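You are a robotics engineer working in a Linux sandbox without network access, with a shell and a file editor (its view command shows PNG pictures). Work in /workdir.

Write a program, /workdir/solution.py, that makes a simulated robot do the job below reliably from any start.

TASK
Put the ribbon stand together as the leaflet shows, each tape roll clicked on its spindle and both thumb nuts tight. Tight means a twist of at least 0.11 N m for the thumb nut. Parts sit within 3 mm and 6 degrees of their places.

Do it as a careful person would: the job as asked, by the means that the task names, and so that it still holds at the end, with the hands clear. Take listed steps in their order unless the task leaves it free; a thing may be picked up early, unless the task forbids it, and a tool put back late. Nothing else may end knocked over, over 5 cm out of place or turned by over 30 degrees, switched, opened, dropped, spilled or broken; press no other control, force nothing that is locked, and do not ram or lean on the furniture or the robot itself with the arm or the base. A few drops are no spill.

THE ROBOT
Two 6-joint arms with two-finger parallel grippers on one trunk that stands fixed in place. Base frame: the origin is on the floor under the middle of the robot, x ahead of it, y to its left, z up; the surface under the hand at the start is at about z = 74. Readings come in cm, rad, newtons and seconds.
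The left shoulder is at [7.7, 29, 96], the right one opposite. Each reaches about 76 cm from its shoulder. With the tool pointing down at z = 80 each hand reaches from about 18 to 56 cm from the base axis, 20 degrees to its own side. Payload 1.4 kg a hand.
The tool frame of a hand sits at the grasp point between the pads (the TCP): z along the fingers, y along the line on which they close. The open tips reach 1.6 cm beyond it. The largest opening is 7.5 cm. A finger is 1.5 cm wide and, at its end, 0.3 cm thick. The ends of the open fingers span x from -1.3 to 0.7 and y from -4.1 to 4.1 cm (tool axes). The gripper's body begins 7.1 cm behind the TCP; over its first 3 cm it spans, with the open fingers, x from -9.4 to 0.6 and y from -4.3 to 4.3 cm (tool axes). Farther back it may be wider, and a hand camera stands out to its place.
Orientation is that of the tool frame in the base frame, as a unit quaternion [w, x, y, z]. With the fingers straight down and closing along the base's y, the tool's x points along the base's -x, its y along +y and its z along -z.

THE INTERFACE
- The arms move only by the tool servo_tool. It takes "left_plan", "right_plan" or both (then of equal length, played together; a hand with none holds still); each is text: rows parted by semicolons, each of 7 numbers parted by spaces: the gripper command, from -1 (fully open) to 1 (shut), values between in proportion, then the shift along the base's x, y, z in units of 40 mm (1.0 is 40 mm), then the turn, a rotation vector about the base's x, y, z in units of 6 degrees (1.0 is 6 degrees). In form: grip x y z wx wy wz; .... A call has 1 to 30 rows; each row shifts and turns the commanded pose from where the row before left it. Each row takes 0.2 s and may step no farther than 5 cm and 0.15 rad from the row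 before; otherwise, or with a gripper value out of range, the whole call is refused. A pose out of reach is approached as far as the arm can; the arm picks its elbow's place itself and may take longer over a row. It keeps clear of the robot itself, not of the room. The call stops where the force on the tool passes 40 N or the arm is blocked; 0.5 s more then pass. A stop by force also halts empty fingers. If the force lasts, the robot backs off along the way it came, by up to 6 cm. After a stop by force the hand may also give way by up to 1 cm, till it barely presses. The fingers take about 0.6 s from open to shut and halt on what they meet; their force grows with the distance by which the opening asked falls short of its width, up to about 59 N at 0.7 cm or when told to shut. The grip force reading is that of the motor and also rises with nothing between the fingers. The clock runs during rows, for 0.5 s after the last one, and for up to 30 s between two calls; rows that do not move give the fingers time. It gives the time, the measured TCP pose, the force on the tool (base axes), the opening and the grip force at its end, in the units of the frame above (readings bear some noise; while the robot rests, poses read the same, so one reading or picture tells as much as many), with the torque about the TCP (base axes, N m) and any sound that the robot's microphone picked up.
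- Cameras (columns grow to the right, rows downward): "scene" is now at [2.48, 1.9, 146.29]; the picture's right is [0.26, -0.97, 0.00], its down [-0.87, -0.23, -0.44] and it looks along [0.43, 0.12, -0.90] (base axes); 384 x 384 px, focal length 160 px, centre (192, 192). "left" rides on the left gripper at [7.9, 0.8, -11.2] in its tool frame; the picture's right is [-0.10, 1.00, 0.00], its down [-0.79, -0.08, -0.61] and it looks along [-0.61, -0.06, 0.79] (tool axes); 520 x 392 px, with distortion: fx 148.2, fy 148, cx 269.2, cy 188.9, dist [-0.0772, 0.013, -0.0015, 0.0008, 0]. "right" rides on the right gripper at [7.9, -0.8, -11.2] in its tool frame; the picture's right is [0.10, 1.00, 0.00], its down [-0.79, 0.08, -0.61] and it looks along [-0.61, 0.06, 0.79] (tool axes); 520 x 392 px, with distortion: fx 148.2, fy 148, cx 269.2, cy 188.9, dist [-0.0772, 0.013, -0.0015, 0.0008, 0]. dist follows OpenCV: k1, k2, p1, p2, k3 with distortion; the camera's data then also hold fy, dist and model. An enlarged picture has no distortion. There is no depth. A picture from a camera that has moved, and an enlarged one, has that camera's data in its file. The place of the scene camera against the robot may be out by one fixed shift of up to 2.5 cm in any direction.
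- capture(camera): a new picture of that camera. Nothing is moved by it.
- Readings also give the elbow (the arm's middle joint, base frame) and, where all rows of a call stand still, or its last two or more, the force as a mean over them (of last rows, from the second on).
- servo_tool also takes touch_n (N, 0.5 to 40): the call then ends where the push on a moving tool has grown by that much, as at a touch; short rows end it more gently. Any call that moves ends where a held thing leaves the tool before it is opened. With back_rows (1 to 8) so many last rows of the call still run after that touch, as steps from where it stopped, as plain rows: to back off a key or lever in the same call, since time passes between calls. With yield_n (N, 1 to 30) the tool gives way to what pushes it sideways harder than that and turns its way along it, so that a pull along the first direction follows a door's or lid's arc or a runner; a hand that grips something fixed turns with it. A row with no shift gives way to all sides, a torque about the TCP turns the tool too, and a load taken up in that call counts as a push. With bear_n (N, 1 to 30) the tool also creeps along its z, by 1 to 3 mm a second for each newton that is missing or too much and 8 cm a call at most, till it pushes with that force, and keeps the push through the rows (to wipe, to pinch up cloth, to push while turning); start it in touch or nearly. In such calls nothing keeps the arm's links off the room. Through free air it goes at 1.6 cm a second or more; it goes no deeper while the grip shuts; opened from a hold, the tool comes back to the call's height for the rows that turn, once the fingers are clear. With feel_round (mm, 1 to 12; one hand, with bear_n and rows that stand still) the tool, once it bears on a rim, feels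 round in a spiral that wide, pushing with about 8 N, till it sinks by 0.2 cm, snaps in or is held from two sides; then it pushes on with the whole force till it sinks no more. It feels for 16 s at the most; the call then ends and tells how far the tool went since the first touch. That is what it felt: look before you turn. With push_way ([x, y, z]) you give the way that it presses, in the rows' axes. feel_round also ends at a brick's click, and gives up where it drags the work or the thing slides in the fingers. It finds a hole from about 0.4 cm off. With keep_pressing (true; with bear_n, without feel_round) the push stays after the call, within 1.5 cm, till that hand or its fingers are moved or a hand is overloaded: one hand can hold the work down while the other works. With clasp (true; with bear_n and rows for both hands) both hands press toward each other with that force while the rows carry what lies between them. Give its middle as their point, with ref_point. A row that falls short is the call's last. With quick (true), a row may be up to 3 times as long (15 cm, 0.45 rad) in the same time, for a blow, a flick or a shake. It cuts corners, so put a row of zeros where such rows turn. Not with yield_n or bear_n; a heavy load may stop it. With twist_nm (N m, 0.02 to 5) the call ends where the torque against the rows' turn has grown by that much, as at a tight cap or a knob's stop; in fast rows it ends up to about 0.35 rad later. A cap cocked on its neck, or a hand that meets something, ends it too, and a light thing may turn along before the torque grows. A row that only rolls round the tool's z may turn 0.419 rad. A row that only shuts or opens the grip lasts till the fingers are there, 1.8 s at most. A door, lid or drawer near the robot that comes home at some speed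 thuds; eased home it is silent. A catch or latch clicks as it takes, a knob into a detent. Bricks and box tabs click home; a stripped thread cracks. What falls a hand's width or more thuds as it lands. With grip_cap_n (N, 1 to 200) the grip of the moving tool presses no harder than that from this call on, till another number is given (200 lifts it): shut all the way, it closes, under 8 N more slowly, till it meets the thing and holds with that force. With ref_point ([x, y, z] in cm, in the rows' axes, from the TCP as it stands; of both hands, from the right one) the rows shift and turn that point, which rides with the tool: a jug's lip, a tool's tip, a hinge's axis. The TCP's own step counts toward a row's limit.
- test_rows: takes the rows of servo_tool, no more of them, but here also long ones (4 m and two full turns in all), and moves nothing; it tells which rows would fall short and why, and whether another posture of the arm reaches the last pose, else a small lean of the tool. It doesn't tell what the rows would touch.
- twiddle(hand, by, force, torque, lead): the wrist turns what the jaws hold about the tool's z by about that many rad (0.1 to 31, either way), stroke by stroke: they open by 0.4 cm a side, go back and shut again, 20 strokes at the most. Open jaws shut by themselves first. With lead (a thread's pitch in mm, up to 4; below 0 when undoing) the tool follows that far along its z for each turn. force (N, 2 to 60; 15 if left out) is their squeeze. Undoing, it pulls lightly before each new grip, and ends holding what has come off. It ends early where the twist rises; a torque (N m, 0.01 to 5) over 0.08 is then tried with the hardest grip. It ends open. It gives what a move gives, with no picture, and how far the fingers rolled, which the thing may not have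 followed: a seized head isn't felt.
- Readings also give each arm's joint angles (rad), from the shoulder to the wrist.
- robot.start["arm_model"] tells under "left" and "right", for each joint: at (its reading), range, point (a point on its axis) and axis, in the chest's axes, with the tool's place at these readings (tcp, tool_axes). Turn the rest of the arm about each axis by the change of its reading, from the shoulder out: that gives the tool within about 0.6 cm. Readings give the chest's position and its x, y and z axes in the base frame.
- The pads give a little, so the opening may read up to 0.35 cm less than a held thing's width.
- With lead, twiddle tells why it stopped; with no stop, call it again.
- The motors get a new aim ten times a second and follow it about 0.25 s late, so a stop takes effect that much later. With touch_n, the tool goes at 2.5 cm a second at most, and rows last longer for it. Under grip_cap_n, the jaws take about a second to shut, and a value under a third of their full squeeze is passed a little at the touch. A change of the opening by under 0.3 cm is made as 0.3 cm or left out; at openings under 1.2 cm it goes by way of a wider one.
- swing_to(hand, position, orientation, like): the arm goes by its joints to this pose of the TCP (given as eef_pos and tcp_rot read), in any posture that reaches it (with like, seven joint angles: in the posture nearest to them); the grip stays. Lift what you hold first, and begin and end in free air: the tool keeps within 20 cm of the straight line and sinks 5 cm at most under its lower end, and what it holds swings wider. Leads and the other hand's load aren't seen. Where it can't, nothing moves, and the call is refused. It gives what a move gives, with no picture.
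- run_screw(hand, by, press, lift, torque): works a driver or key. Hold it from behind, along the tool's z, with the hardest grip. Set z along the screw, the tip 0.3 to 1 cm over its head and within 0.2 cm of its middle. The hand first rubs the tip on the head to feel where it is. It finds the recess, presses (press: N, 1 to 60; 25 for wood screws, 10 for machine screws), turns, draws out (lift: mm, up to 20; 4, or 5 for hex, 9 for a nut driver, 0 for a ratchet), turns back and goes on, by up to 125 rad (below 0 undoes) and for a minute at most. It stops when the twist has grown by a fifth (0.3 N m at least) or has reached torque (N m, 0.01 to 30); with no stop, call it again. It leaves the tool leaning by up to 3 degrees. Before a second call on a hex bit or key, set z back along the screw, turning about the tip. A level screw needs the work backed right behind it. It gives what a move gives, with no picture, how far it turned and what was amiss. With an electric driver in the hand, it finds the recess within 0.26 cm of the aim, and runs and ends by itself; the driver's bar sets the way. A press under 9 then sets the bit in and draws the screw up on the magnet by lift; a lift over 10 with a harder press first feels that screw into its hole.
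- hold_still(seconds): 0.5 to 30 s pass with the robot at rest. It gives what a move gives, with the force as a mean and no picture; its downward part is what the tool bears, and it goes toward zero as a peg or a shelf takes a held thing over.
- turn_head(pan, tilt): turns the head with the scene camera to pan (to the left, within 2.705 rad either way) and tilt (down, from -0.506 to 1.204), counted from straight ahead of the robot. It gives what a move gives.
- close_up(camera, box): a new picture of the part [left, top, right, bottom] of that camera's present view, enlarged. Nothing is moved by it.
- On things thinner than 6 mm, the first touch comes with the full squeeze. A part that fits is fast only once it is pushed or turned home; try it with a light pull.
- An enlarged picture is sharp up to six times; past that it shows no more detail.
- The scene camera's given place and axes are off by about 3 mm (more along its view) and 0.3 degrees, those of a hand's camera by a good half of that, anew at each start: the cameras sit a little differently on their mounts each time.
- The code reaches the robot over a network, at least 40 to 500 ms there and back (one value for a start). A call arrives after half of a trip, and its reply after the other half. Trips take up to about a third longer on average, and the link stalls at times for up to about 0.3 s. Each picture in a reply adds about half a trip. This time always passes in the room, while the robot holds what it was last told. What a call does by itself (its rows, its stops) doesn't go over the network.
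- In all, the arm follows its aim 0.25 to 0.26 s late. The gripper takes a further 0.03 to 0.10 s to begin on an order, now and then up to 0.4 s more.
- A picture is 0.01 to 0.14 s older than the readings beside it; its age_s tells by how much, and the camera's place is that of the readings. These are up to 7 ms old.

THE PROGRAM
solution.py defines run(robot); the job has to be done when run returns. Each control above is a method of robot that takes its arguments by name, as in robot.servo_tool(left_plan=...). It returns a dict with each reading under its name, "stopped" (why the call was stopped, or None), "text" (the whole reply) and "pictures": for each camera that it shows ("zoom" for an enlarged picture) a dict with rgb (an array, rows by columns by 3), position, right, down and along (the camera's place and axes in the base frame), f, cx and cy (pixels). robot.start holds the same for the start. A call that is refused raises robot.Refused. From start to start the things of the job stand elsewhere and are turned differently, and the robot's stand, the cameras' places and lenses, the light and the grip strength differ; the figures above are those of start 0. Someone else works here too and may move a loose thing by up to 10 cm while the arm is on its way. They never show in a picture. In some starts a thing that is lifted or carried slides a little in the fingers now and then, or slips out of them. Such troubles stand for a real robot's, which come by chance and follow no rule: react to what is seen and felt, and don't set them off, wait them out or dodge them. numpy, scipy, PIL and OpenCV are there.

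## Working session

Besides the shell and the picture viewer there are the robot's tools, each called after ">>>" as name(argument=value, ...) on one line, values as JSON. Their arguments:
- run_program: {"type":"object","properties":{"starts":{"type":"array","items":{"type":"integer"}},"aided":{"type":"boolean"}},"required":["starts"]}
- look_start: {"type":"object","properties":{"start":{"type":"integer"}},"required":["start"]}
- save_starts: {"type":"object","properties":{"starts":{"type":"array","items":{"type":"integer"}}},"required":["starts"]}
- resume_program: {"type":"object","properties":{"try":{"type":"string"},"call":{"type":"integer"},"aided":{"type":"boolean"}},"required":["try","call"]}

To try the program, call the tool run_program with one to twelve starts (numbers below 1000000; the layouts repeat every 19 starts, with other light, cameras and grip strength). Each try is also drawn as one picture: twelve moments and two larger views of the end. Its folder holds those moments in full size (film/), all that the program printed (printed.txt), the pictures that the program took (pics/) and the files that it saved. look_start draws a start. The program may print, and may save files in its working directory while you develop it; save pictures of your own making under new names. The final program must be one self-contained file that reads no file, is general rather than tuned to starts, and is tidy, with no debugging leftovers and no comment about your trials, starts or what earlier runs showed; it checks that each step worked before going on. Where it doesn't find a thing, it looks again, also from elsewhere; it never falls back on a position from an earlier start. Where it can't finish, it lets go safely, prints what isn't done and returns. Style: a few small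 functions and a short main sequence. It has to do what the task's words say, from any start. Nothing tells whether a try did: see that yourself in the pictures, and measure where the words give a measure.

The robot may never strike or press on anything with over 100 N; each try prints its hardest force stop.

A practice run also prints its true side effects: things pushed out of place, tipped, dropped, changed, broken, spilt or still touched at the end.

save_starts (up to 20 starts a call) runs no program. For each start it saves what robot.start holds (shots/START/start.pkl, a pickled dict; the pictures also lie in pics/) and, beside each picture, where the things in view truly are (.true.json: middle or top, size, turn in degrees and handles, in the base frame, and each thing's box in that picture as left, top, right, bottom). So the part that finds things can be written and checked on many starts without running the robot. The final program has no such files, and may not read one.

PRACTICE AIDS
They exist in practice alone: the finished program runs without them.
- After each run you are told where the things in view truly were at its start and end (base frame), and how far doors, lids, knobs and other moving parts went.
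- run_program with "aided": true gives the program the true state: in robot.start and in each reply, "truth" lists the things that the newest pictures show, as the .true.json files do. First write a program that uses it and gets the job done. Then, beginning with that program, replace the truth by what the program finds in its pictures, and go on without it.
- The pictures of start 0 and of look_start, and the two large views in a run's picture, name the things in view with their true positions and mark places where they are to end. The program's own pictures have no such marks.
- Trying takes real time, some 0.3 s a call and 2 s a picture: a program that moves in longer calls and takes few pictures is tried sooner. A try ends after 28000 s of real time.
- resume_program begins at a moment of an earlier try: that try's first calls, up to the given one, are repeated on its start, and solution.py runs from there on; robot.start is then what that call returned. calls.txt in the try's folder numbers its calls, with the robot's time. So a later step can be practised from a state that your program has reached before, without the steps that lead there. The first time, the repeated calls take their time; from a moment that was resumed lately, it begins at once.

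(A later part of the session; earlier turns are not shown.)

```bash
cd /workdir; cat dev/src/7_skills.py dev/src/8_main.py; cat dev/debug.py
```

```text
# ---------------------------------------------------------------- picking and placing

HAND_DOUBT = np.repeat((0.35, 0.5), 3)


def middle(part, pose):
    return moved(pose, CLOUDS[part.kind]).mean(0)


def size(part):
    return norm(CLOUDS[part.kind] - CLOUDS[part.kind].mean(0), axis=1).max()


def surroundings(part):
    """The solids that may hide some of a part: its host and what else rides on that."""
    return [solid for solid in part.host.solids(part.host.pose) if not np.allclose(solid[1], part.pose)] if part.host else []


def sight(arm, part, pose, slack):
    """Measures a standing part with the hand's camera."""
    view = arm.look(middle(part, pose), max(size(part) + 2, 5.5))
    for wider in (1, 3):
        spread = doubt(pose, (view.pose, HAND_DOUBT * slack), on_table(part, pose, 0.5 * wider * slack, 3 * wider * slack))
        carried = [(prism, pose @ inv(part.pose) @ place) for prism, place in surroundings(part)]
        measured, share = fit([view], part, pose, spread, carried)
        if share > 0.4:
            return measured
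    raise Failed(f"the {part.name} is not where it was")


def check_hold(arm):
    if arm.reading("grip_width") < 0.5 * HANDLING[arm.load.kind].width:
        part, arm.load = arm.load, None
        raise Failed(f"the {part.name} slipped out")


def pick(cell, arm, part, grip):
    pose = best_turn(cell, arm, part, part.pose, grip, 3)
    grip, arm.opening = inv(part.pose) @ pose @ grip, opening_for(part)
    travel(cell, arm, shift(z=HOVER + 1) @ part.pose @ grip)
    seen = sight(arm, part, part.pose, 1)
    arm.lower(shift(z=1.5) @ seen @ grip, 1.5, tolerance=0.5)
    seen = sight(arm, part, seen, 0.5)
    part.move_to(levelled(part.pose, seen))
    if arm.lower(seen @ grip, 0.9, tolerance=0.25) > 0.5:
        raise Failed(f"the fingers don't get down to the {part.name}")
    hold = inv(arm.pose()) @ seen
    if abs(arm.grip(0) + 0.15 - HANDLING[part.kind].width) > 0.4:
        raise Failed(f"the {part.name} is not between the fingers")
    arm.load, arm.hold, part.found = part, hold, False
    part.ride_on(None)


def measure_hold(arm, view, slack, others=()):
    """Measures how the held part sits between the fingers."""
    check_hold(arm)
    pose = arm.pose() @ arm.hold
    for wider in (1, 4):
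        spreads = slack * np.array([0.25 * wider, 0.25, 0.25 * wider, 1.2, 3 * wider, 1.2])
        measured, share = fit([view], arm.load, pose, doubt(pose, (arm.pose() @ shift(z=1), spreads)), others)
        if share > 0.45:
            arm.hold = inv(arm.pose()) @ measured
            return
    raise Failed(f"the {arm.load.name} can't be seen in the hand")


def let_go(arm, pose, host=None):
    part, arm.load = arm.load, None
    arm.relax()
    arm.grip(opening_for(part) - 0.4)
    part.move_to(pose)
    part.ride_on(host)
    part.found = True
    arm.rise(HOVER)


def put_down(cell, arm, spot):
    part = arm.load
    spot = best_turn(cell, arm, part, spot, inv(arm.hold), 3)
    arm.rise(3)
    travel(cell, arm, shift(z=3) @ spot @ inv(arm.hold))
    measure_hold(arm, arm.look(middle(part, arm.pose() @ arm.hold), max(size(part) + 1, 5.5)), 1)
    arm.lower(shift(z=0.4) @ spot @ inv(arm.hold), 1.2)
    left = arm.lower(shift(z=-0.8) @ spot @ inv(arm.hold), 0.5, push=0.7)
    check_hold(arm)
    if left > 1.6:
        raise Failed(f"something is in the way of the {part.name}")
    let_go(arm, spot)


def aim(arm, place, seat, host_pose, slack):
    """Measures the host and the held part in the same pictures. Gives the host's pose."""
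    host, part = place.host, arm.load
    held = arm.pose() @ arm.hold
    views = [arm.look((middle(part, held) + middle(part, host_pose @ seat)) / 2, max(size(part) + 1, 5.5))]
    if slack == 1:
        views.append(arm.look(middle(part, host_pose @ seat), 14))
    measure_hold(arm, views[0], slack)
    top = host.host or host
    pose = host_pose @ inv(host.pose) @ top.pose
    spread = doubt(pose, (views[0].pose, HAND_DOUBT * slack), on_table(top, pose, 0.5 * slack, 1.5 * slack))
    pose, share = fit(views, top, pose, spread, part.solids(arm.pose() @ arm.hold))
    if share < 0.35:
        raise Failed(f"the {top.name} is not where it was")
    top.move_to(levelled(top.pose, pose))
    return pose @ inv(top.pose) @ host.pose


def insert(cell, arm, place):
    """Lowers the held part into its place, and goes back up to aim anew if it catches."""
    host, part, entry = place.host, arm.load, place.entry
    seat = inv(host.pose) @ best_turn(cell, arm, part, host.pose @ place.pose, inv(arm.hold), entry + 1)
    arm.rise(3)
    travel(cell, arm, shift(z=entry + 2.2) @ host.pose @ seat @ inv(arm.hold))
    for attempt in range(4):
        seen = aim(arm, place, seat, host.pose, 1)
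        arm.lower(shift(z=entry + 0.55) @ seen @ seat @ inv(arm.hold), 0.6)
        seen = aim(arm, place, seat, seen, 0.4)
        tool = seen @ seat @ inv(arm.hold)
        arm.lower(shift(z=entry - 0.1) @ tool, 0.35, tolerance=0.1, push=0.8)
        for radius in (0.45, 0.65, None):
            left = arm.lower(shift(z=-0.8) @ tool, 0.8, push=1.2) - 0.8
            check_hold(arm)
            if left < min(0.35, entry - 0.4) or left < 0.25 and radius != 0.45:
                return seat
            if radius:
                arm.wiggle(radius)
        arm.relax()
        arm.glide(arm.inverse(shift(z=entry + 2.2) @ tool), 0.3)
    raise Failed(f"the {part.name} does not go in")


def offset(arm, part, place):
    """How far a part that rides on its host is from its place, as the hand's camera sees it: in cm and in degrees."""
    host, others = place.host, [rider for rider in place.host.riders if rider is not part]
    views = [arm.look(middle(part, part.pose), radius) for radius in (max(size(part) + 1, 5.5), 14)]
    part.ride_on(None)
    spread = doubt(host.pose, (views[0].pose, HAND_DOUBT), on_table(host, host.pose, 0.3, 1))
    seen, _ = fit(views, host, host.pose, spread, part.solids(part.pose))
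    pose = seen @ inv(host.pose) @ part.pose
    measured, share = fit(views[:1], part, pose, doubt(pose, (pose, np.repeat((0.25, 3), 3))), host.solids(seen))
    part.ride_on(host)
    if share < 0.35:
        return np.inf, np.inf
    return norm(middle(part, measured) - middle(part, pose)), norm(between(pose, measured)[3:])


def bring(cell, part, place):
    """Takes the part to its place, by way of the table if the grip has to be changed. Gives the arm, which still holds it."""
    for _ in range(3):
        arm, grip, spot = route(cell, part, place.host.pose @ place.pose, place.entry)
        pick(cell, arm, part, grip)
        if spot is None:
            return arm, insert(cell, arm, place)
        put_down(cell, arm, spot)
    raise Failed(f"there is no way for the {part.name} to its place")


def fit_in(cell, part, place):
    arm, seat = bring(cell, part, place)
    let_go(arm, place.host.pose @ seat, place.host)
    cell.note = offset(arm, part, place)  #DEV


def click_on(cell, roll, spindle):
    """Presses a tape roll on a spindle in the tray. From then on the two are one part, a reel."""
    snaps, stopped = cell.link.snaps, False
    arm, seat = bring(cell, roll, Place(spindle, shift(z=0.25), 2.05))
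    while cell.link.snaps == snaps and arm.lead()[Z] > -10 and not stopped:
        stopped = arm.nudge((0, 0, -0.7 - cell.variety, 0, 0, 0))["stopped"]
    cell.note = arm.lead(), arm.reading("force")  #DEV
    log("pressed", *cell.note)  #DEV
    let_go(arm, spindle.pose @ seat, cell.tray)
    if cell.link.snaps == snaps:
        raise Failed(f"the {roll.name} did not click")
    roll.kind = "reel"
    spindle.ride_on(None)


# ---------------------------------------------------------------- the thumb nuts

SWEEP = 95
NUT_GRIP = HANDLING["nut"].grips[0]


def stroke_poses(arm, posts):
    """Poses of the tool from the start to the end of a clockwise stroke on a nut at each of these posts."""
    shoulder = (arm.mirror @ np.r_[LINKS[0][0], 1])[:2]
    outward = np.degrees(np.arctan2(*(posts[..., :2, 3] - shoulder).T[::-1]))
    return shift(*posts[..., :3, 3].T)[..., None, :, :] @ turn(Z, outward[..., None] + np.linspace(SWEEP, -SWEEP, 5)) @ NUT_GRIP


def stroke_ratings(cell, nuts):
    return np.array([reach(arm, shift(z=1) @ stroke_poses(arm, nuts)).min(-1) for arm in cell.arms])


def roll_tool(arm, angle, rows, **options):
    return arm.play([np.r_[0, 0, 0, arm.read_pose()[:3, Z] * angle / rows]] * rows, **options)


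def tighten(cell, nut):
    """Runs the nut down stroke by stroke, and ends with a slow turn until the twist rises."""
    arm = cell.arms[stroke_ratings(cell, nut.pose).argmax()]
    arm.opening, seen, snug = 4.4, nut.pose, False
    travel(cell, arm, shift(z=HOVER) @ stroke_poses(arm, seen)[0])
    seen = sight(arm, nut, seen, 1)
    arm.lower(stroke_poses(arm, seen)[0], 1.2, tolerance=0.3)
    for stroke in range(20):
        seen = sight(arm, nut, seen, 0.5) if stroke % 4 == 0 else seen
        start = stroke_poses(arm, seen)[0]
        arm.settle(start, 0.15)
        if abs(arm.grip(0) - 2.85) > 0.4:
            raise Failed(f"the {nut.name} is not between the fingers")
        if stroke == 0:
            arm.nudge((0, 0, -0.5, 0, 0, 0))
        reply = roll_tool(arm, 68, 24, twist_nm=0.3) if snug else roll_tool(arm, 2 * SWEEP, 9, twist_nm=0.1)
        arm.grip(4.4)
        if snug and reply["stopped"]:
            return arm.rise(HOVER)
        snug = bool(reply["stopped"])
        seen = shift(z=0 if snug else -0.05) @ seen
        roll_tool(arm, between(start, arm.pose())[5] % -360, 9)
    raise Failed(f"the {nut.name} does not get tight")


# ---------------------------------------------------------------- the base

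def outline(part, pose):
    return covered(moved(pose, CLOUDS[part.kind]))


def base_ratings(cell, poses, places):
    """For each pose of the base: how well the nuts can be turned there, and how many parts would need a second grip."""
    nuts = np.min([stroke_ratings(cell, poses @ places[nut].pose).max(0) for nut in cell.nuts], 0)
    regrips = np.zeros(len(poses))
    for part in (*cell.cheeks, cell.bar):
        direct = rate_grips(cell, part, part.pose[None], 3) * rate_grips(cell, part, poses[nuts > 0] @ places[part].pose, 3)
        regrips[nuts > 0] += 1.5 * (1 - direct.max((1, 2))) ** 3
    return nuts, regrips


def base_site(cell, places):
    """The pose for the base that lets the arms do the job with the least carrying, and the cells that it sweeps on its way."""
    base = cell.base
    x, y, yaw = np.mgrid[30:52:1.0, -12:26:1.5, -90:91:10].reshape(3, -1)
    poses = np.r_[base.pose[None], shift(x, y, TABLE) @ turn(Z, heading(base.pose) + yaw)]
    free = cell.table & ~grown(outline(cell.tray, cell.tray.pose), 2.0) & (GRID[..., X] > 24) | outline(base, base.pose)
    poses = poses[free[tuple(np.moveaxis(cells(moved(poses, thinned(CLOUDS["base"], 2))), -1, 0))].all(1)]
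    nuts, costs = base_ratings(cell, poses, places)
    steps = np.array([between(base.pose, pose) for pose in poses])
    carried = (rate_grips(cell, base, base.pose[None], 2) * rate_grips(cell, base, poses, 2)).max((1, 2))
    costs += np.where(nuts > 0.3, 2 * (1 - nuts), 100) + np.where(carried > 0.1, 1 - carried, 100) * steps.any(1) + \
        1.0 * (norm(steps, axis=1) > 0.01) + 0.03 * norm(steps[:, :2], axis=1) + 0.015 * abs(steps[:, 5])
    sites, post = [], shift(POSTS[0], ROW)
    for k in np.argsort(costs)[:300]:
        way = [shift(*(base.pose @ post + share * (poses[k] - base.pose) @ post)[:3, 3]) @
               turn(Z, heading(base.pose) + share * steps[k, 5]) @ inv(post) for share in np.linspace(0, 1, 5)]
        swept = np.any([outline(base, pose) for pose in way], 0)
        near = grown(swept, 1.2 if k else 0)
        blockers = [part for part in cell.on_table()[2:] if near[tuple(cells(moved(part.pose, CLOUDS[part.kind])).T)].any()]
        sites.append((costs[k] + len(blockers) + 100 * (swept & ~grown(free, 1.2)).any(), poses[k], swept, blockers))
    cell.note = min(site[0] for site in sites)  #DEV
    return min(sites, key=lambda site: site[0])[1:]


def carry_base(cell, site):
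    """Lifts the base by its middle post, just clear of the table, and sets it down at the site."""
    base, obstacles = cell.base, cell.obstacles(cell.base)
    ratings = cell.varied(rate_grips(cell, base, np.array([base.pose, site]), 2, obstacles).prod(0))
    arm, grip = np.unravel_index(ratings.argmax(), ratings.shape)
    arm, start = cell.arms[arm], base.pose
    pick(cell, arm, base, HANDLING["base"].grips[grip])
    tools = [arm.pose(), shift(z=(arm.pose() @ arm.hold - site)[Z, 3]) @ site @ inv(arm.hold)]
    whole = between(*tools)
    count = int(max(norm(whole[:2]) / 2.5, abs(whole[5]) / 7)) + 1
    for share in np.r_[0, 0, 0, np.linspace(0, 1, count + 1), 1]:
        arm.nudge(between(arm.pose(), shift(z=1.6) @ stepped(tools[0], share * whole)))
        check_hold(arm)
    for _ in range(20):
        if arm.lead()[Z] < 0.3:
            break
        arm.nudge(np.r_[0.4 * between(arm.pose(), tools[1])[:2] - 0.15 * arm.lead()[:2], -0.7, -0.15 * arm.lead()[3:]])
    log("base down", arm.lead(), arm.reading("force"), between(arm.pose(), tools[1]))  #DEV
    let_go(arm, site)


def site_base(cell, places):
    """Brings the base within reach of the arms, if it isn't."""
    for moves in range(12):
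        site, swept, blockers = base_site(cell, places)
        if np.allclose(site, cell.base.pose):
            return
        for part in blockers:
            arm, grip, spot = route(cell, part, (site if places[part].host is cell.base else places[part].host.pose) @ places[part].pose,
                                    places[part].entry, grown(swept, 1.5))
            pick(cell, arm, part, grip)
            put_down(cell, arm, spot)
        carry_base(cell, site)
        take_stock(cell)
        if base_ratings(cell, cell.base.pose[None], places)[0] > 0.3:
            return
    raise Failed("the base can't be brought within reach")


# ---------------------------------------------------------------- the job

def leaflet(cell):
    """The place of each part on the base, in the leaflet's order, with the height above it at which the part enters."""
    places = {cheek: (shift(x, ROW, PLATE) @ turn(Z, 90), 1.2) for cheek, x in zip(cell.cheeks, SLOTS)}
    places[cell.bar] = shift(SLOTS[1], ROW - 5.6, PLATE + 2.25), 2.05
    for roll, x in zip(cell.rolls, SLOTS):
        places[roll] = shift(x + 1.8, ROW + 1.3, PLATE + 3.95) @ turn(Y, 90) @ shift(z=-0.9), 3.6
    for pair, z in ((cell.spools[:2], PLATE), (cell.rings, PLATE + 2.2), (cell.spools[2:], PLATE + 3.0), (cell.nuts, POST_TOP - 0.35)):
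        places.update({part: (shift(x, ROW, z), POST_TOP - z) for part, x in zip(pair, POSTS)})
    return {part: Place(cell.base, *place) for part, place in places.items()}


def install(cell, part, place):
    if part.kind == "roll":
        click_on(cell, part, cell.spindles[cell.rolls.index(part)])
    if part.host is not cell.base:
        fit_in(cell, part, place)
    if part.kind == "nut":
        tighten(cell, part)


def recover(cell):
    """Frees the hands after a failure and finds out where everything is."""
    for arm in cell.arms:
        if arm.load:
            poses = spots(cell, arm.load, 200)
            ratings = rate(arm, arm.load, poses[:, None] @ HANDLING[arm.load.kind].turns @ inv(arm.hold), 3, cell.obstacles(None))
            put_down(cell, arm, poses[ratings.max(1).argmax()])
        elif arm.pose()[Z, 3] < TABLE + 12:
            arm.grip(max(arm.opening, arm.reading("grip_width") + 1.4))
            arm.rise(HOVER)
    if cell.table is not None:
        take_stock(cell)


def persist(cell, step, *arguments):
    """Does a step, and tries it again in other ways if it fails."""
    for attempt in range(6):
        try:
            cell.variety = min(0.35 * attempt, 0.9)
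            if attempt:
                recover(cell)
            return step(cell, *arguments)
        except Failed as failure:
            reason = failure
            log("FAILED", failure)  #DEV
    raise reason


def run(robot):
    cell = Cell(robot)
    places = leaflet(cell)
    left = list(places)
    try:
        persist(cell, calibrate)
        persist(cell, take_stock)
        persist(cell, site_base, places)
        while left:
            persist(cell, install, left[0], places[left[0]])
            left.pop(0)
    except Failed as failure:
        print(f"Stopped: {failure}. Not done: {', '.join(part.name for part in left)}.")
    for arm in cell.arms:
        park(cell, arm)


# ================================================================ DEBUG HOOKS (never in the final file)
import os as _os, pickle as _pk, time as _tm, traceback as _tb
np.set_printoptions(precision=2, suppress=True, linewidth=200)
class _D: n=0; link=None; cell=None; f=None; fits=0; depth=0; step=0; skip=0; truth={}; quiet=False
def log(*a):
    t=_D.link.readings['t'] if _D.link else 0
    print(f'{_D.n:4d} {t:6.1f} '+'  '*_D.depth,*a,file=_D.f,flush=True)
_call=Link.call
def _c(self,name,**kw):
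    _D.link=self; r=_call(self,name,**kw); _D.n+=1
    if r.get('stopped'): log('STOPPED',name,r['stopped'][:150])
    if r.get('heard'): log('HEARD',r['heard'])
    if 'short' in r.get('text','') or 'limit' in r.get('text',''): log('TEXT',[l for l in r['text'].split('\n') if ('short' in l or 'limit' in l) and 'truth' not in l][:2])
    if r.get('truth') and name in('capture','close_up'): _D.truth=r['truth']
    return r
Link.call=_c
def _truth(part,pose):
    key={'reel':'roll','nut':'nut'}.get(part.kind,part.kind); c=moved(pose,CLOUDS['roll' if part.kind=='reel' else part.kind]); c=(c.min(0)+c.max(0))/2
    if part.kind in('cheek','base'): c=(pose@{'cheek':[-.9,0,1.95,1],'base':[0,0,4.3,1]}[part.kind])[:3]
    T=[t for t in _D.truth if key in t['name'] and (key!='base' or 'cheek' not in t['name'])]
    if not T: return ''
    t=min(T,key=lambda t:norm(t['centre']-c))
    return f"| true {t['centre']} y{t['yaw']:.0f} t{t['tilt']} err {c-t['centre']}" if norm(t['centre']-c)<6 else ''
_fit=fit
def fit(views,part,pose,spread,others=()):
    m,share=_fit(views,part,pose,spread,others)
    if views[0].pose[2,3]<130:
        _D.fits+=1; ims=[]
        for v in views:
            im=np.uint8(np.clip(v.rgb[...,::-1]*1.25,0,255)).copy(); e=v.visible(part.edges(),m,part.solids(m)+list(others))
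            for u,w in v.pixels(e[:,0],m)-.5: cv2.circle(im,(int(u*4),int(w*4)),2,(0,255,0),-1,cv2.LINE_8,2)
            ims.append(im)
        cv2.putText(ims[0],f'{_D.fits} {part.name} {share:.2f}',(3,14),0,.5,(0,255,255),1); cv2.imwrite(f'ov/{_D.fits:04d}.jpg',np.hstack(ims))
        _pk.dump(dict(views=[(cv2.imencode('.png',np.uint8(v.rgb))[1],v.pose,v.focal,v.centre) for v in views],fingers=[q for p,q in views[0].fingers],part=_ps(part),pose=pose,spread=spread,m=m,share=share,truth=_D.truth,
            others=[(p.outline,p.low,p.high,p.frame,q) for p,q in others],arms=[(a.pose(),a.load is part) for a in _D.cell.arms]),open(f'ov/{_D.fits:04d}.pkl','wb'))
        log(f'fit#{_D.fits} {part.name} {share:.2f} d',between(pose,m),_truth(part,m))
    return m,share
def _ps(p): return (p.name,p.kind,p.pose,[_ps(r) for r in p.riders])
def _wrap(name,show=lambda a,r:'',owner=None,enter=True):
    f=getattr(owner,name) if owner else globals()[name]
    def g(*a,**k):
        if enter: log(name,*[getattr(x,'name',getattr(x,'side','')) for x in a])
        _D.depth+=1; n0=_D.n
        try: r=f(*a,**k)
        finally: _D.depth-=1
        s=show(a,r)
        if s: log(name,f'[{_D.n-n0}]',s)
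        return r
    setattr(owner,name,g) if owner else globals().__setitem__(name,g)
def _at(arm):
    P=arm.pose(); return f"{P[:3,3]} yaw {heading(P@turn(Y,180)):.0f} tilt {np.degrees(np.arccos(min(1,-P[2,2]))):.0f} F{arm.reading('force')}"
_wrap('route',lambda a,r:f"{a[1].name} {r[0].side} spot {None if r[2] is None else r[2][:2,3]} {np.array(a[0].note[:3])} {a[0].note[3]}",enter=False)
_wrap('pick',lambda a,r:f"{_at(a[1])} w {a[1].reading('grip_width')}")
for _n in('put_down','insert','carry_base','tighten','recover'): _wrap(_n)
_wrap('take_stock',lambda a,r:' '.join(f"{p.name}{p.pose[:2,3].round(1)}{'' if p.found else '?'}" for p in a[0].on_table())+f" yaw {heading(a[0].base.pose):.1f}")
_wrap('calibrate',lambda a,r:f"{[(x.offsets,between(np.eye(4),x.mount)) for x in a[0].arms]} head {between(np.eye(4),a[0].head_error)} base {a[0].base.pose[:2,3]} {heading(a[0].base.pose):.1f} res {abs(a[0].note).max(1)}")
_wrap('base_site',lambda a,r:f"{r[0][:2,3]} {heading(r[0]):.0f} {[p.name for p in r[2]]} cost {a[0].note:.1f}",enter=False)
_wrap('offset',lambda a,r:f"{a[1].name} {np.array(r)}",enter=False)
_wrap('wiggle',lambda a,r:f"{a[1]} {_at(a[0])}",owner=Arm,enter=False)
if _os.path.exists('/workdir/dev/NONUTS'): tighten=lambda cell,nut:None
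_wrap('roll_tool',lambda a,r:f"{a[1]:.0f} {_at(a[0])} T{a[0].reading('ft_torque')} w{a[0].reading('grip_width')}" if a[1]>0 else '',enter=False)
_wrap('lower',lambda a,r:f"left {r:.2f} err {between(a[0].pose(),a[1])} F{a[0].reading('force')} lead {a[0].lead().round(1)}",owner=Arm,enter=False)
_wrap('cross',lambda a,r:f"{a[1].side} err {between(a[1].pose(),a[2])} q {a[1].joints().round()} lead {a[1].lead().round(1)}",enter=False)
def _parts(c): return [c.base,c.tray,*c.rolls,*c.spools,*c.nuts,*c.cheeks,c.bar,*c.rings,*c.spindles]
def _save(c):
    _pk.dump(dict(n=_D.n,step=_D.step,arms=[(a.offsets,a.mount,a.opening,a.command) for a in c.arms],rest=(c.head_error,c.fixed,c.table),
        parts=[(p.kind,p.pose,p.found,p.host and p.host.name) for p in _parts(c)]),open(f'st/{_D.n}.pkl','wb'))
def _load(c,path):
    s=_pk.load(open(path,'rb')); _D.skip=s['step']; _D.n=s['n']; c.head_error,c.fixed,c.table=s['rest']; N={p.name:p for p in _parts(c)}
    for a,v in zip(c.arms,s['arms']): a.offsets,a.mount,a.opening,a.command=v
    for p,(k,pose,f,h) in zip(_parts(c),s['parts']): p.kind,p.pose,p.found=k,pose,f; p.ride_on(N.get(h))
_persist=persist
class _Stop(Exception): pass
def persist(cell,step,*a):
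    if _D.cell is None:
        _D.cell=cell
        if RESUME:
            _load(cell,RESUME)
            if 'pictures' in cell.link.robot.start: pass
    _D.step+=1
    if _D.step<_D.skip: return
    if STEPS and _D.step>STEPS: raise _Stop()
    _save(cell); log('=====',_D.step,step.__name__,*[getattr(x,'name','') for x in a],'real %.0f'%(_tm.time()-_D.t0))
    return _persist(cell,step,*a)
_run=run
def run(robot):
    _D.f=open('out.txt','w'); _D.t0=_tm.time(); _os.makedirs('ov',exist_ok=True); _os.makedirs('st',exist_ok=True)
    if RESUME:
        s=_pk.load(open(_os.path.dirname(RESUME)+'/start.pkl','rb')); robot.start['pictures']=s['pictures']; eyes=s['eyes']; init=Arm.__init__
        def _i(self,link,side): init(self,link,side); self.eye=eyes[side]
        Arm.__init__=_i
    c=Cell(robot); _pk.dump(dict(pictures=robot.start['pictures'],eyes={a.side:a.eye for a in c.arms}),open('st/start.pkl','wb'))
    try: _run(robot)
    except _Stop: pass
    except Exception: log('CRASH',_tb.format_exc()); print('CRASH')
    log('END real %.0f'%(_tm.time()-_D.t0))
```

```bash
cd /workdir; cat tmp/ev.sh tmp/lg.sh tmp/st.py tmp/sl.py tmp/ov.py tmp/rf.py tmp/bm0.py tmp/bm.py tmp/bm2.py dev/sub.py; ls runs | tail -30; df -h /workdir | tail -1
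```

```text
#!/bin/sh
# ev.sh RUN : compact event list
for d in /workdir/runs/$1*; do echo "## $(basename $d)"; python3 - $d/out.txt <<'P'
import sys,re
o=[]
for l in open(sys.argv[1]):
    w=l.split()
    if not w: continue
    if '=====' in l: o.append('['+w[0]+' '+' '.join(w[4:-2]).replace('install ','').replace(' spool','').replace(' roll','')+']')
    elif 'FAILED' in l: o.append(w[0]+' FAIL:'+' '.join(w[3:]))
    elif 'STOPPED' in l and 'torque grew' not in l: o.append(w[0]+' STOP:'+l.split('):')[-1][:70].strip())
    elif 'HEARD' in l: o.append(' '.join(w[3:]))
    elif 'TEXT' in l: o.append('T:'+l.split('(row')[-1].split(':')[1][:24].replace('the arm would meet','').strip())
    elif 'CRASH' in l: o.append(w[0]+' CRASH')
    elif 'END' in l: o.append('END '+w[1])
    elif ' wiggle' in l: o.append('w')
    elif ' offset' in l:
        v=[float(x) for x in re.findall(r'inf|[\d.]+',l.split('[')[-1])]
        if v[0]>.3 or v[1]>6: o.append(f'off{v}')
print(' '.join(o))
P
done
#!/bin/sh
# lg.sh RUN_START from to [width]
awk -v a=$2 -v b=$3 '$1>=a && $1<=b' /workdir/runs/$1*/out.txt | sed -E 's/^ *([0-9]+) +[0-9.]+ +/\1 /; s/ +/ /g; s/\[ /[/g; s/ \]/]/g; s/([-[ ])0\./\1./g' | cut -c1-${4:-170}
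import sys,re,glob,collections,numpy as np
R=collections.defaultdict(list)
for f in sorted(sum([glob.glob(f'/workdir/runs/{a}*/out.txt') for a in sys.argv[1:]],[])):
    L=open(f).read().split('\n'); last=None; n=0
    for l in L:
        m=re.search(r'lower \[\d+\] left (\S+)',l)
        if m: last=float(m[1])
        if re.search(r' insert ',l): n=0
        if re.search(r'fit#\d+ (base|tray)',l): n+=1
        m=re.search(r'offset \[\d\] (.*) \[',l)
        if m: R[[k for k in('cheek','bar','roll','spool','ring','nut') if k in m[1]][0]].append((last,(n-1)//2))
for k,v in R.items(): print(k,' '.join(f"{a:.2f}{'*'*(b-1)}" for a,b in v))
"""held-part fits whose true pose departs from the one at pick"""
import sys,re,glob,numpy as np
np.set_printoptions(precision=1,suppress=True)
num=lambda s:np.array(s.replace(',',' ').split(),float)
for f in sorted(sum([glob.glob(f'/workdir/runs/{a}*/out.txt') for a in sys.argv[1:]],[])):
    held=None; out=[]
    for l in open(f):
        m=re.search(r'fit#(\d+) (.*?) ([\d.]+) d \[(.*?)\](?: \| true \[(.*?)\] y(\S+) t(\d+) err \[(.*?)\])?',l)
        if m and m[5]:
            e=num(m[8]); d=num(m[4])
            if held and m[2]==held[0]:
                tl=int(m[7]); tl=min(abs(tl-k) for k in(0,90,180))
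                if abs(e[2]-held[1][2])>.55 or abs(d[:3]).max()>.55 or (tl>4 and 'roll' not in m[2]): out.append(f"#{m[1]} {m[2]} sh{m[3]} d{d[:3]} derr{e-held[1]} t{m[7]}"); held=None
            last=(m[2],e)
        if re.search(r'pick \[',l): held=last
        if '=====' in l or 'offset' in l or re.search(r' pick  ',l): held=None
    print(f.split('/')[-2],'; '.join(out))
import sys,cv2,glob; sys.path.insert(0,'/workdir/dev'); from vis import montage
# ov.py RUN cols scale n n-m ...
d=glob.glob(f'/workdir/runs/{sys.argv[1]}*')[0]; ims=[]
for a in sys.argv[4:]:
    first=a.endswith('a'); a=a.rstrip('a'); lo,_,hi=a.partition('-')
    for n in range(int(lo),int(hi or lo)+1):
        im=cv2.imread(f'{d}/ov/{n:04d}.jpg'); ims+=[im[:,k:k+520] for k in range(0,520 if first else im.shape[1],520)]
montage(ims,int(sys.argv[2]),sc=float(sys.argv[3]))
"""helpers to reload saved fits"""
import sys,pickle,glob; sys.path.insert(0,'/workdir/dev')
import main as M
from main import *
np.set_printoptions(precision=2,suppress=True,linewidth=200)
def mk(t):
    p=Part(t[0],t[1],''); p.pose=t[2]
    for r in t[3]: mk(r).ride_on(p)
    return p
def load(run,n):
    d=pickle.load(open(glob.glob(f'/workdir/runs/{run}*')[0]+f'/ov/{n:04d}.pkl','rb'))
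    d['views']=[View(dict(rgb=cv2.imdecode(b,1),f=f,cx=c[0],cy=c[1]),P) for b,P,f,c in d['views']]
    d['part']=mk(d['part']); d['others']=[(Prism(o,l,h,f),q) for o,l,h,f,q in d['others']]
    F=d.get('fingers')
    if F is None:
        tool=min((a for a,l in d['arms']),key=lambda a:norm(a[:3,3]-d['views'][0].pose[:3,3])); held=[l for a,l in d['arms'] if l]
        w=HANDLING[d['part'].kind].width-.1 if held else None
        F=[tool@shift(y=s*(w/2+.55)) for s in(-1,1)] if held else []
    for v in d['views']: v.fingers=[(FINGER,q) for q in F]
    return d
def draw(v,part,m,others=(),k=2,crop=None):
    im=cv2.resize(np.uint8(np.clip(v.rgb[...,::-1]*1.4,0,255)),None,fx=k,fy=k,interpolation=cv2.INTER_CUBIC)
    e=v.visible(part.edges(),m,part.solids(m)+list(others)); px=v.pixels(e[:,0],m)*k
    for u,w in px-.5: cv2.circle(im,(int(u*4),int(w*4)),3,(0,255,0),-1,cv2.LINE_8,2)
    if crop:
        c=np.clip(px.mean(0).astype(int),crop,np.array(im.shape[1::-1])-crop); im=im[c[1]-crop:c[1]+crop,c[0]-crop:c[0]+crop]
    return im
from rf import *
import re
ev=[]
for f in sorted(sum([glob.glob(f'/workdir/runs/{a}*/out.txt') for a in sys.argv[1:]],[])):
    run=f.split('/')[-2]; L=[l for l in open(f)]; mode=None; k=0
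    F=[]
    for l in L:
        if re.search(r'\d  +(pick|insert|put_down|tighten|carry_base) ',l) and '[' not in l: mode=l.split()[2]; k=0
        m=re.search(r'fit#(\d+) (.*?) ([\d.]+) d',l)
        if m: F.append((int(m[1]),m[2],mode,k,l.split()[0])); k+=1
        if ' offset ' in l: F[-2:]=[(a,b,'offset',0,e) for a,b,c,d,e in F[-2:]]
    for a,b in zip(F,F[1:]):
        if a[2]=='insert' and b[1]=='base' and a[1]!='base' and a[4]==b[4] and a[3]<5: ev.append((run,a[0],b[0],a[1],a[3]))
pickle.dump(ev,open('ev.pkl','wb')); print(len(ev))
d=load(*ev[0][:2]); print([t for t in d['truth'] if 'base' in t['name'] or 'bar' in t['name']])
from rf import *
import collections,os,time
CEN=dict(cheek=(-.9,0,1.95),bar=(0,0,1.5),reel=(0,0,.95),spool=(0,0,1.1),ring=(0,0,.4),nut=(0,0,.9))
KEY=dict(cheek='cheek',bar='bar',reel='roll',spool='spool',ring='ring',nut='nut')
def rel(h,b,m,bm):
    kind=h['part'].kind; c=moved(m,np.array([CEN[kind]]))[0]
    B=[t for t in h['truth'] if 'stand base' in t['name']]; T=[t for t in h['truth'] if KEY[kind] in t['name']]
    if not B or not T: return None
    Bt=shift(*B[0]['centre'][:2],74)@turn(Z,B[0]['yaw'])
    cs=[moved(bm@inv(Bt),np.array([t['centre']]))[0] for t in T]; k=np.argmin([norm(x-c) for x in cs])
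    if norm(cs[k]-c)>2.5: return None
    tool=[a for a,l in h['arms'] if l][0]; fwd=-tool[:3,0]*(1,1,0); fwd/=norm(fwd); e=c-cs[k]
    tl=np.degrees(np.arccos(np.clip((inv(bm)@m)[2,2],-1,1)))
    return np.array([e@fwd,e@np.cross([0,0,1],fwd),e[2],tl-T[k]['tilt']])
def events(kinds=None,ks=(0,2)):
    for run,a,b,name,k in pickle.load(open('/workdir/tmp/ev.pkl','rb')):
        if k in ks and (not kinds or any(x in name for x in kinds)): yield run,a,name,k,load(run,a),load(run,b)
if __name__=='__main__':
    R=collections.defaultdict(list); hold=None
    for run,a,name,k,h,b in events(sys.argv[1:]):
        tool=[x for x,l in h['arms'] if l][0]
        if os.environ.get('OLD'): m,s,bm=h['m'],h['share'],b['m']
        else:
            m,s=fit(h['views'],h['part'],h['pose'] if k==0 else tool@hold,h['spread'],h['others']); hold=inv(tool)@m
            bm=b['m'] if not os.environ.get('BASE') else fit(b['views'],b['part'],b['pose'],b['spread'],b['others'])[0]
        e=rel(h,b,m,bm)
        if e is None: continue
        if abs(e[:3]).max()>.45: print(' ',run,a,name,k,'%.2f'%s,e)
        if abs(e[:3]).max()<.9 and k==2: R[h['part'].kind].append(np.r_[e,s])
    for k,v in R.items(): v=np.array(v); print(k,len(v),'mean',v.mean(0),'sd',v.std(0),'minshare %.2f'%v[:,4].min())
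from bm import *
from vis import montage
kind=sys.argv[1]
E=[x for x in events([kind],(0,2,4))][:16]
print([(t['name'],t['size']) for t in E[0][4]['truth'] if kind in t['name']][:1])
def truepose(h,b):
    e=rel(h,b,h['m'],b['m']); tool=[a for a,l in h['arms'] if l][0]; fwd=-tool[:3,0]*(1,1,0); fwd/=norm(fwd)
    P=shift(*-(e[0]*fwd+e[1]*np.cross([0,0,1],fwd)+(0,0,e[2])))@h['m']
    if kind=='bar':
        c=P@shift(z=1.5); up=b['m'][:3,2]; ax=np.cross(P[:3,2],up); P=stepped(c,np.r_[0,0,0,np.degrees(ax)])@shift(z=-1.5)
    return P
E=[x for x in E if rel(x[4],x[5],x[4]['m'],x[5]['m']) is not None]
P0=[truepose(h,b) for *_,h,b in E]
def model(p):
    if kind=='bar':
        tb,ts,hs,lb,ls=p
        body=[(-lb, 0), *((x + u, v) for x in (-3.6, 0, 3.6) for u, v in BAR_NOTCH), (lb, 0), (lb, hs), (-lb, hs)]
        return [Prism(body,-tb,tb,UPRIGHT),Prism(rectangle(ls,ts),hs,3)]
    if kind=='spool':
        R,f,r,a,h=p
        return [Prism(circle(R),0,f),Prism(circle(r),f,2.2-f),Prism(circle(R),2.2-f,2.2),*rings(2.2,a,h)]
    if kind=='nut':
        a,b,rc,r,dr=p
        return [Prism(circle(np.tile([r,r-.69*dr,r-dr,r-.69*dr],12)),a,b),Prism(circle(rc),0,a)]
p,steps=dict(bar=([.28,.3,2.6,4.9,4.9],[.02,.02,.05,.04,.04]),spool=([2.9,.15,2.75,1.68,.62],[.03,.04,.06,.03,.02]),nut=([.46,1.6,1.12,1.5,.1],[.04,.04,.03,.02,.02]))[kind]; p=np.array(p)
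def ev(p):
    SHAPES[kind]=model(p); tot=[];out=[]
    for (*_,h,b),P in zip(E,P0):
        m,s=fit(h['views'],h['part'],P,doubt(P,(P,(.04,.04,.02,.7,.7,5 if kind=='nut' else 1)))); v=h['views'][0]
        e=v.visible(h['part'].edges(),m,h['part'].solids(m)); px,nr,_=v.traces(e,np.array([m,m]))
        tot.append(np.average(v.agreement(px[None],nr,.7)[0],weights=balance(nr))); out.append(m)
    return np.mean(tot),out
best,poses=ev(p); print(p,best)
for it in range(4):
    for k,st in enumerate(steps):
        for sg in (1,-1):
            q=p.copy(); q[k]+=sg*st/(1+it//2); s,P=ev(q)
            if s>best: best,p,poses=s,q,P; break
np.set_printoptions(precision=3); print(p,best, np.mean([between(a,b)[2] for a,b in zip(P0,poses)]))
SHAPES[kind]=model(p)
montage([draw(x[4]['views'][0],x[4]['part'],P,crop=230) for x,P in zip(E,poses)][::3][:3],3,sc=1,out=f'/workdir/tmp/{kind}.png')
def sub(p,*prs):
    p='/workdir/dev/src/'+p; s=open(p).read()
    for a,b in zip(prs[::2],prs[1::2]):
        assert s.count(a)>=1,a; s=s.replace(a,b)
    open(p,'w').write(s)
014_start6
015_start6
016_start6
017_start6
018_start6
019_start6
020_start6
021_start6
022_start6
023_start6
024_start6
025_start6
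026_start6
027_start6
028_start6
029_start1
030_start1
030_start6
030_start7
030_start9
031_start7
031_start9
032_start114
032_start116
032_start117
032_start118
032_start119
032_start124
032_start130
032_start132
/dev/vda        252G  3.3G   78G   5% /
```

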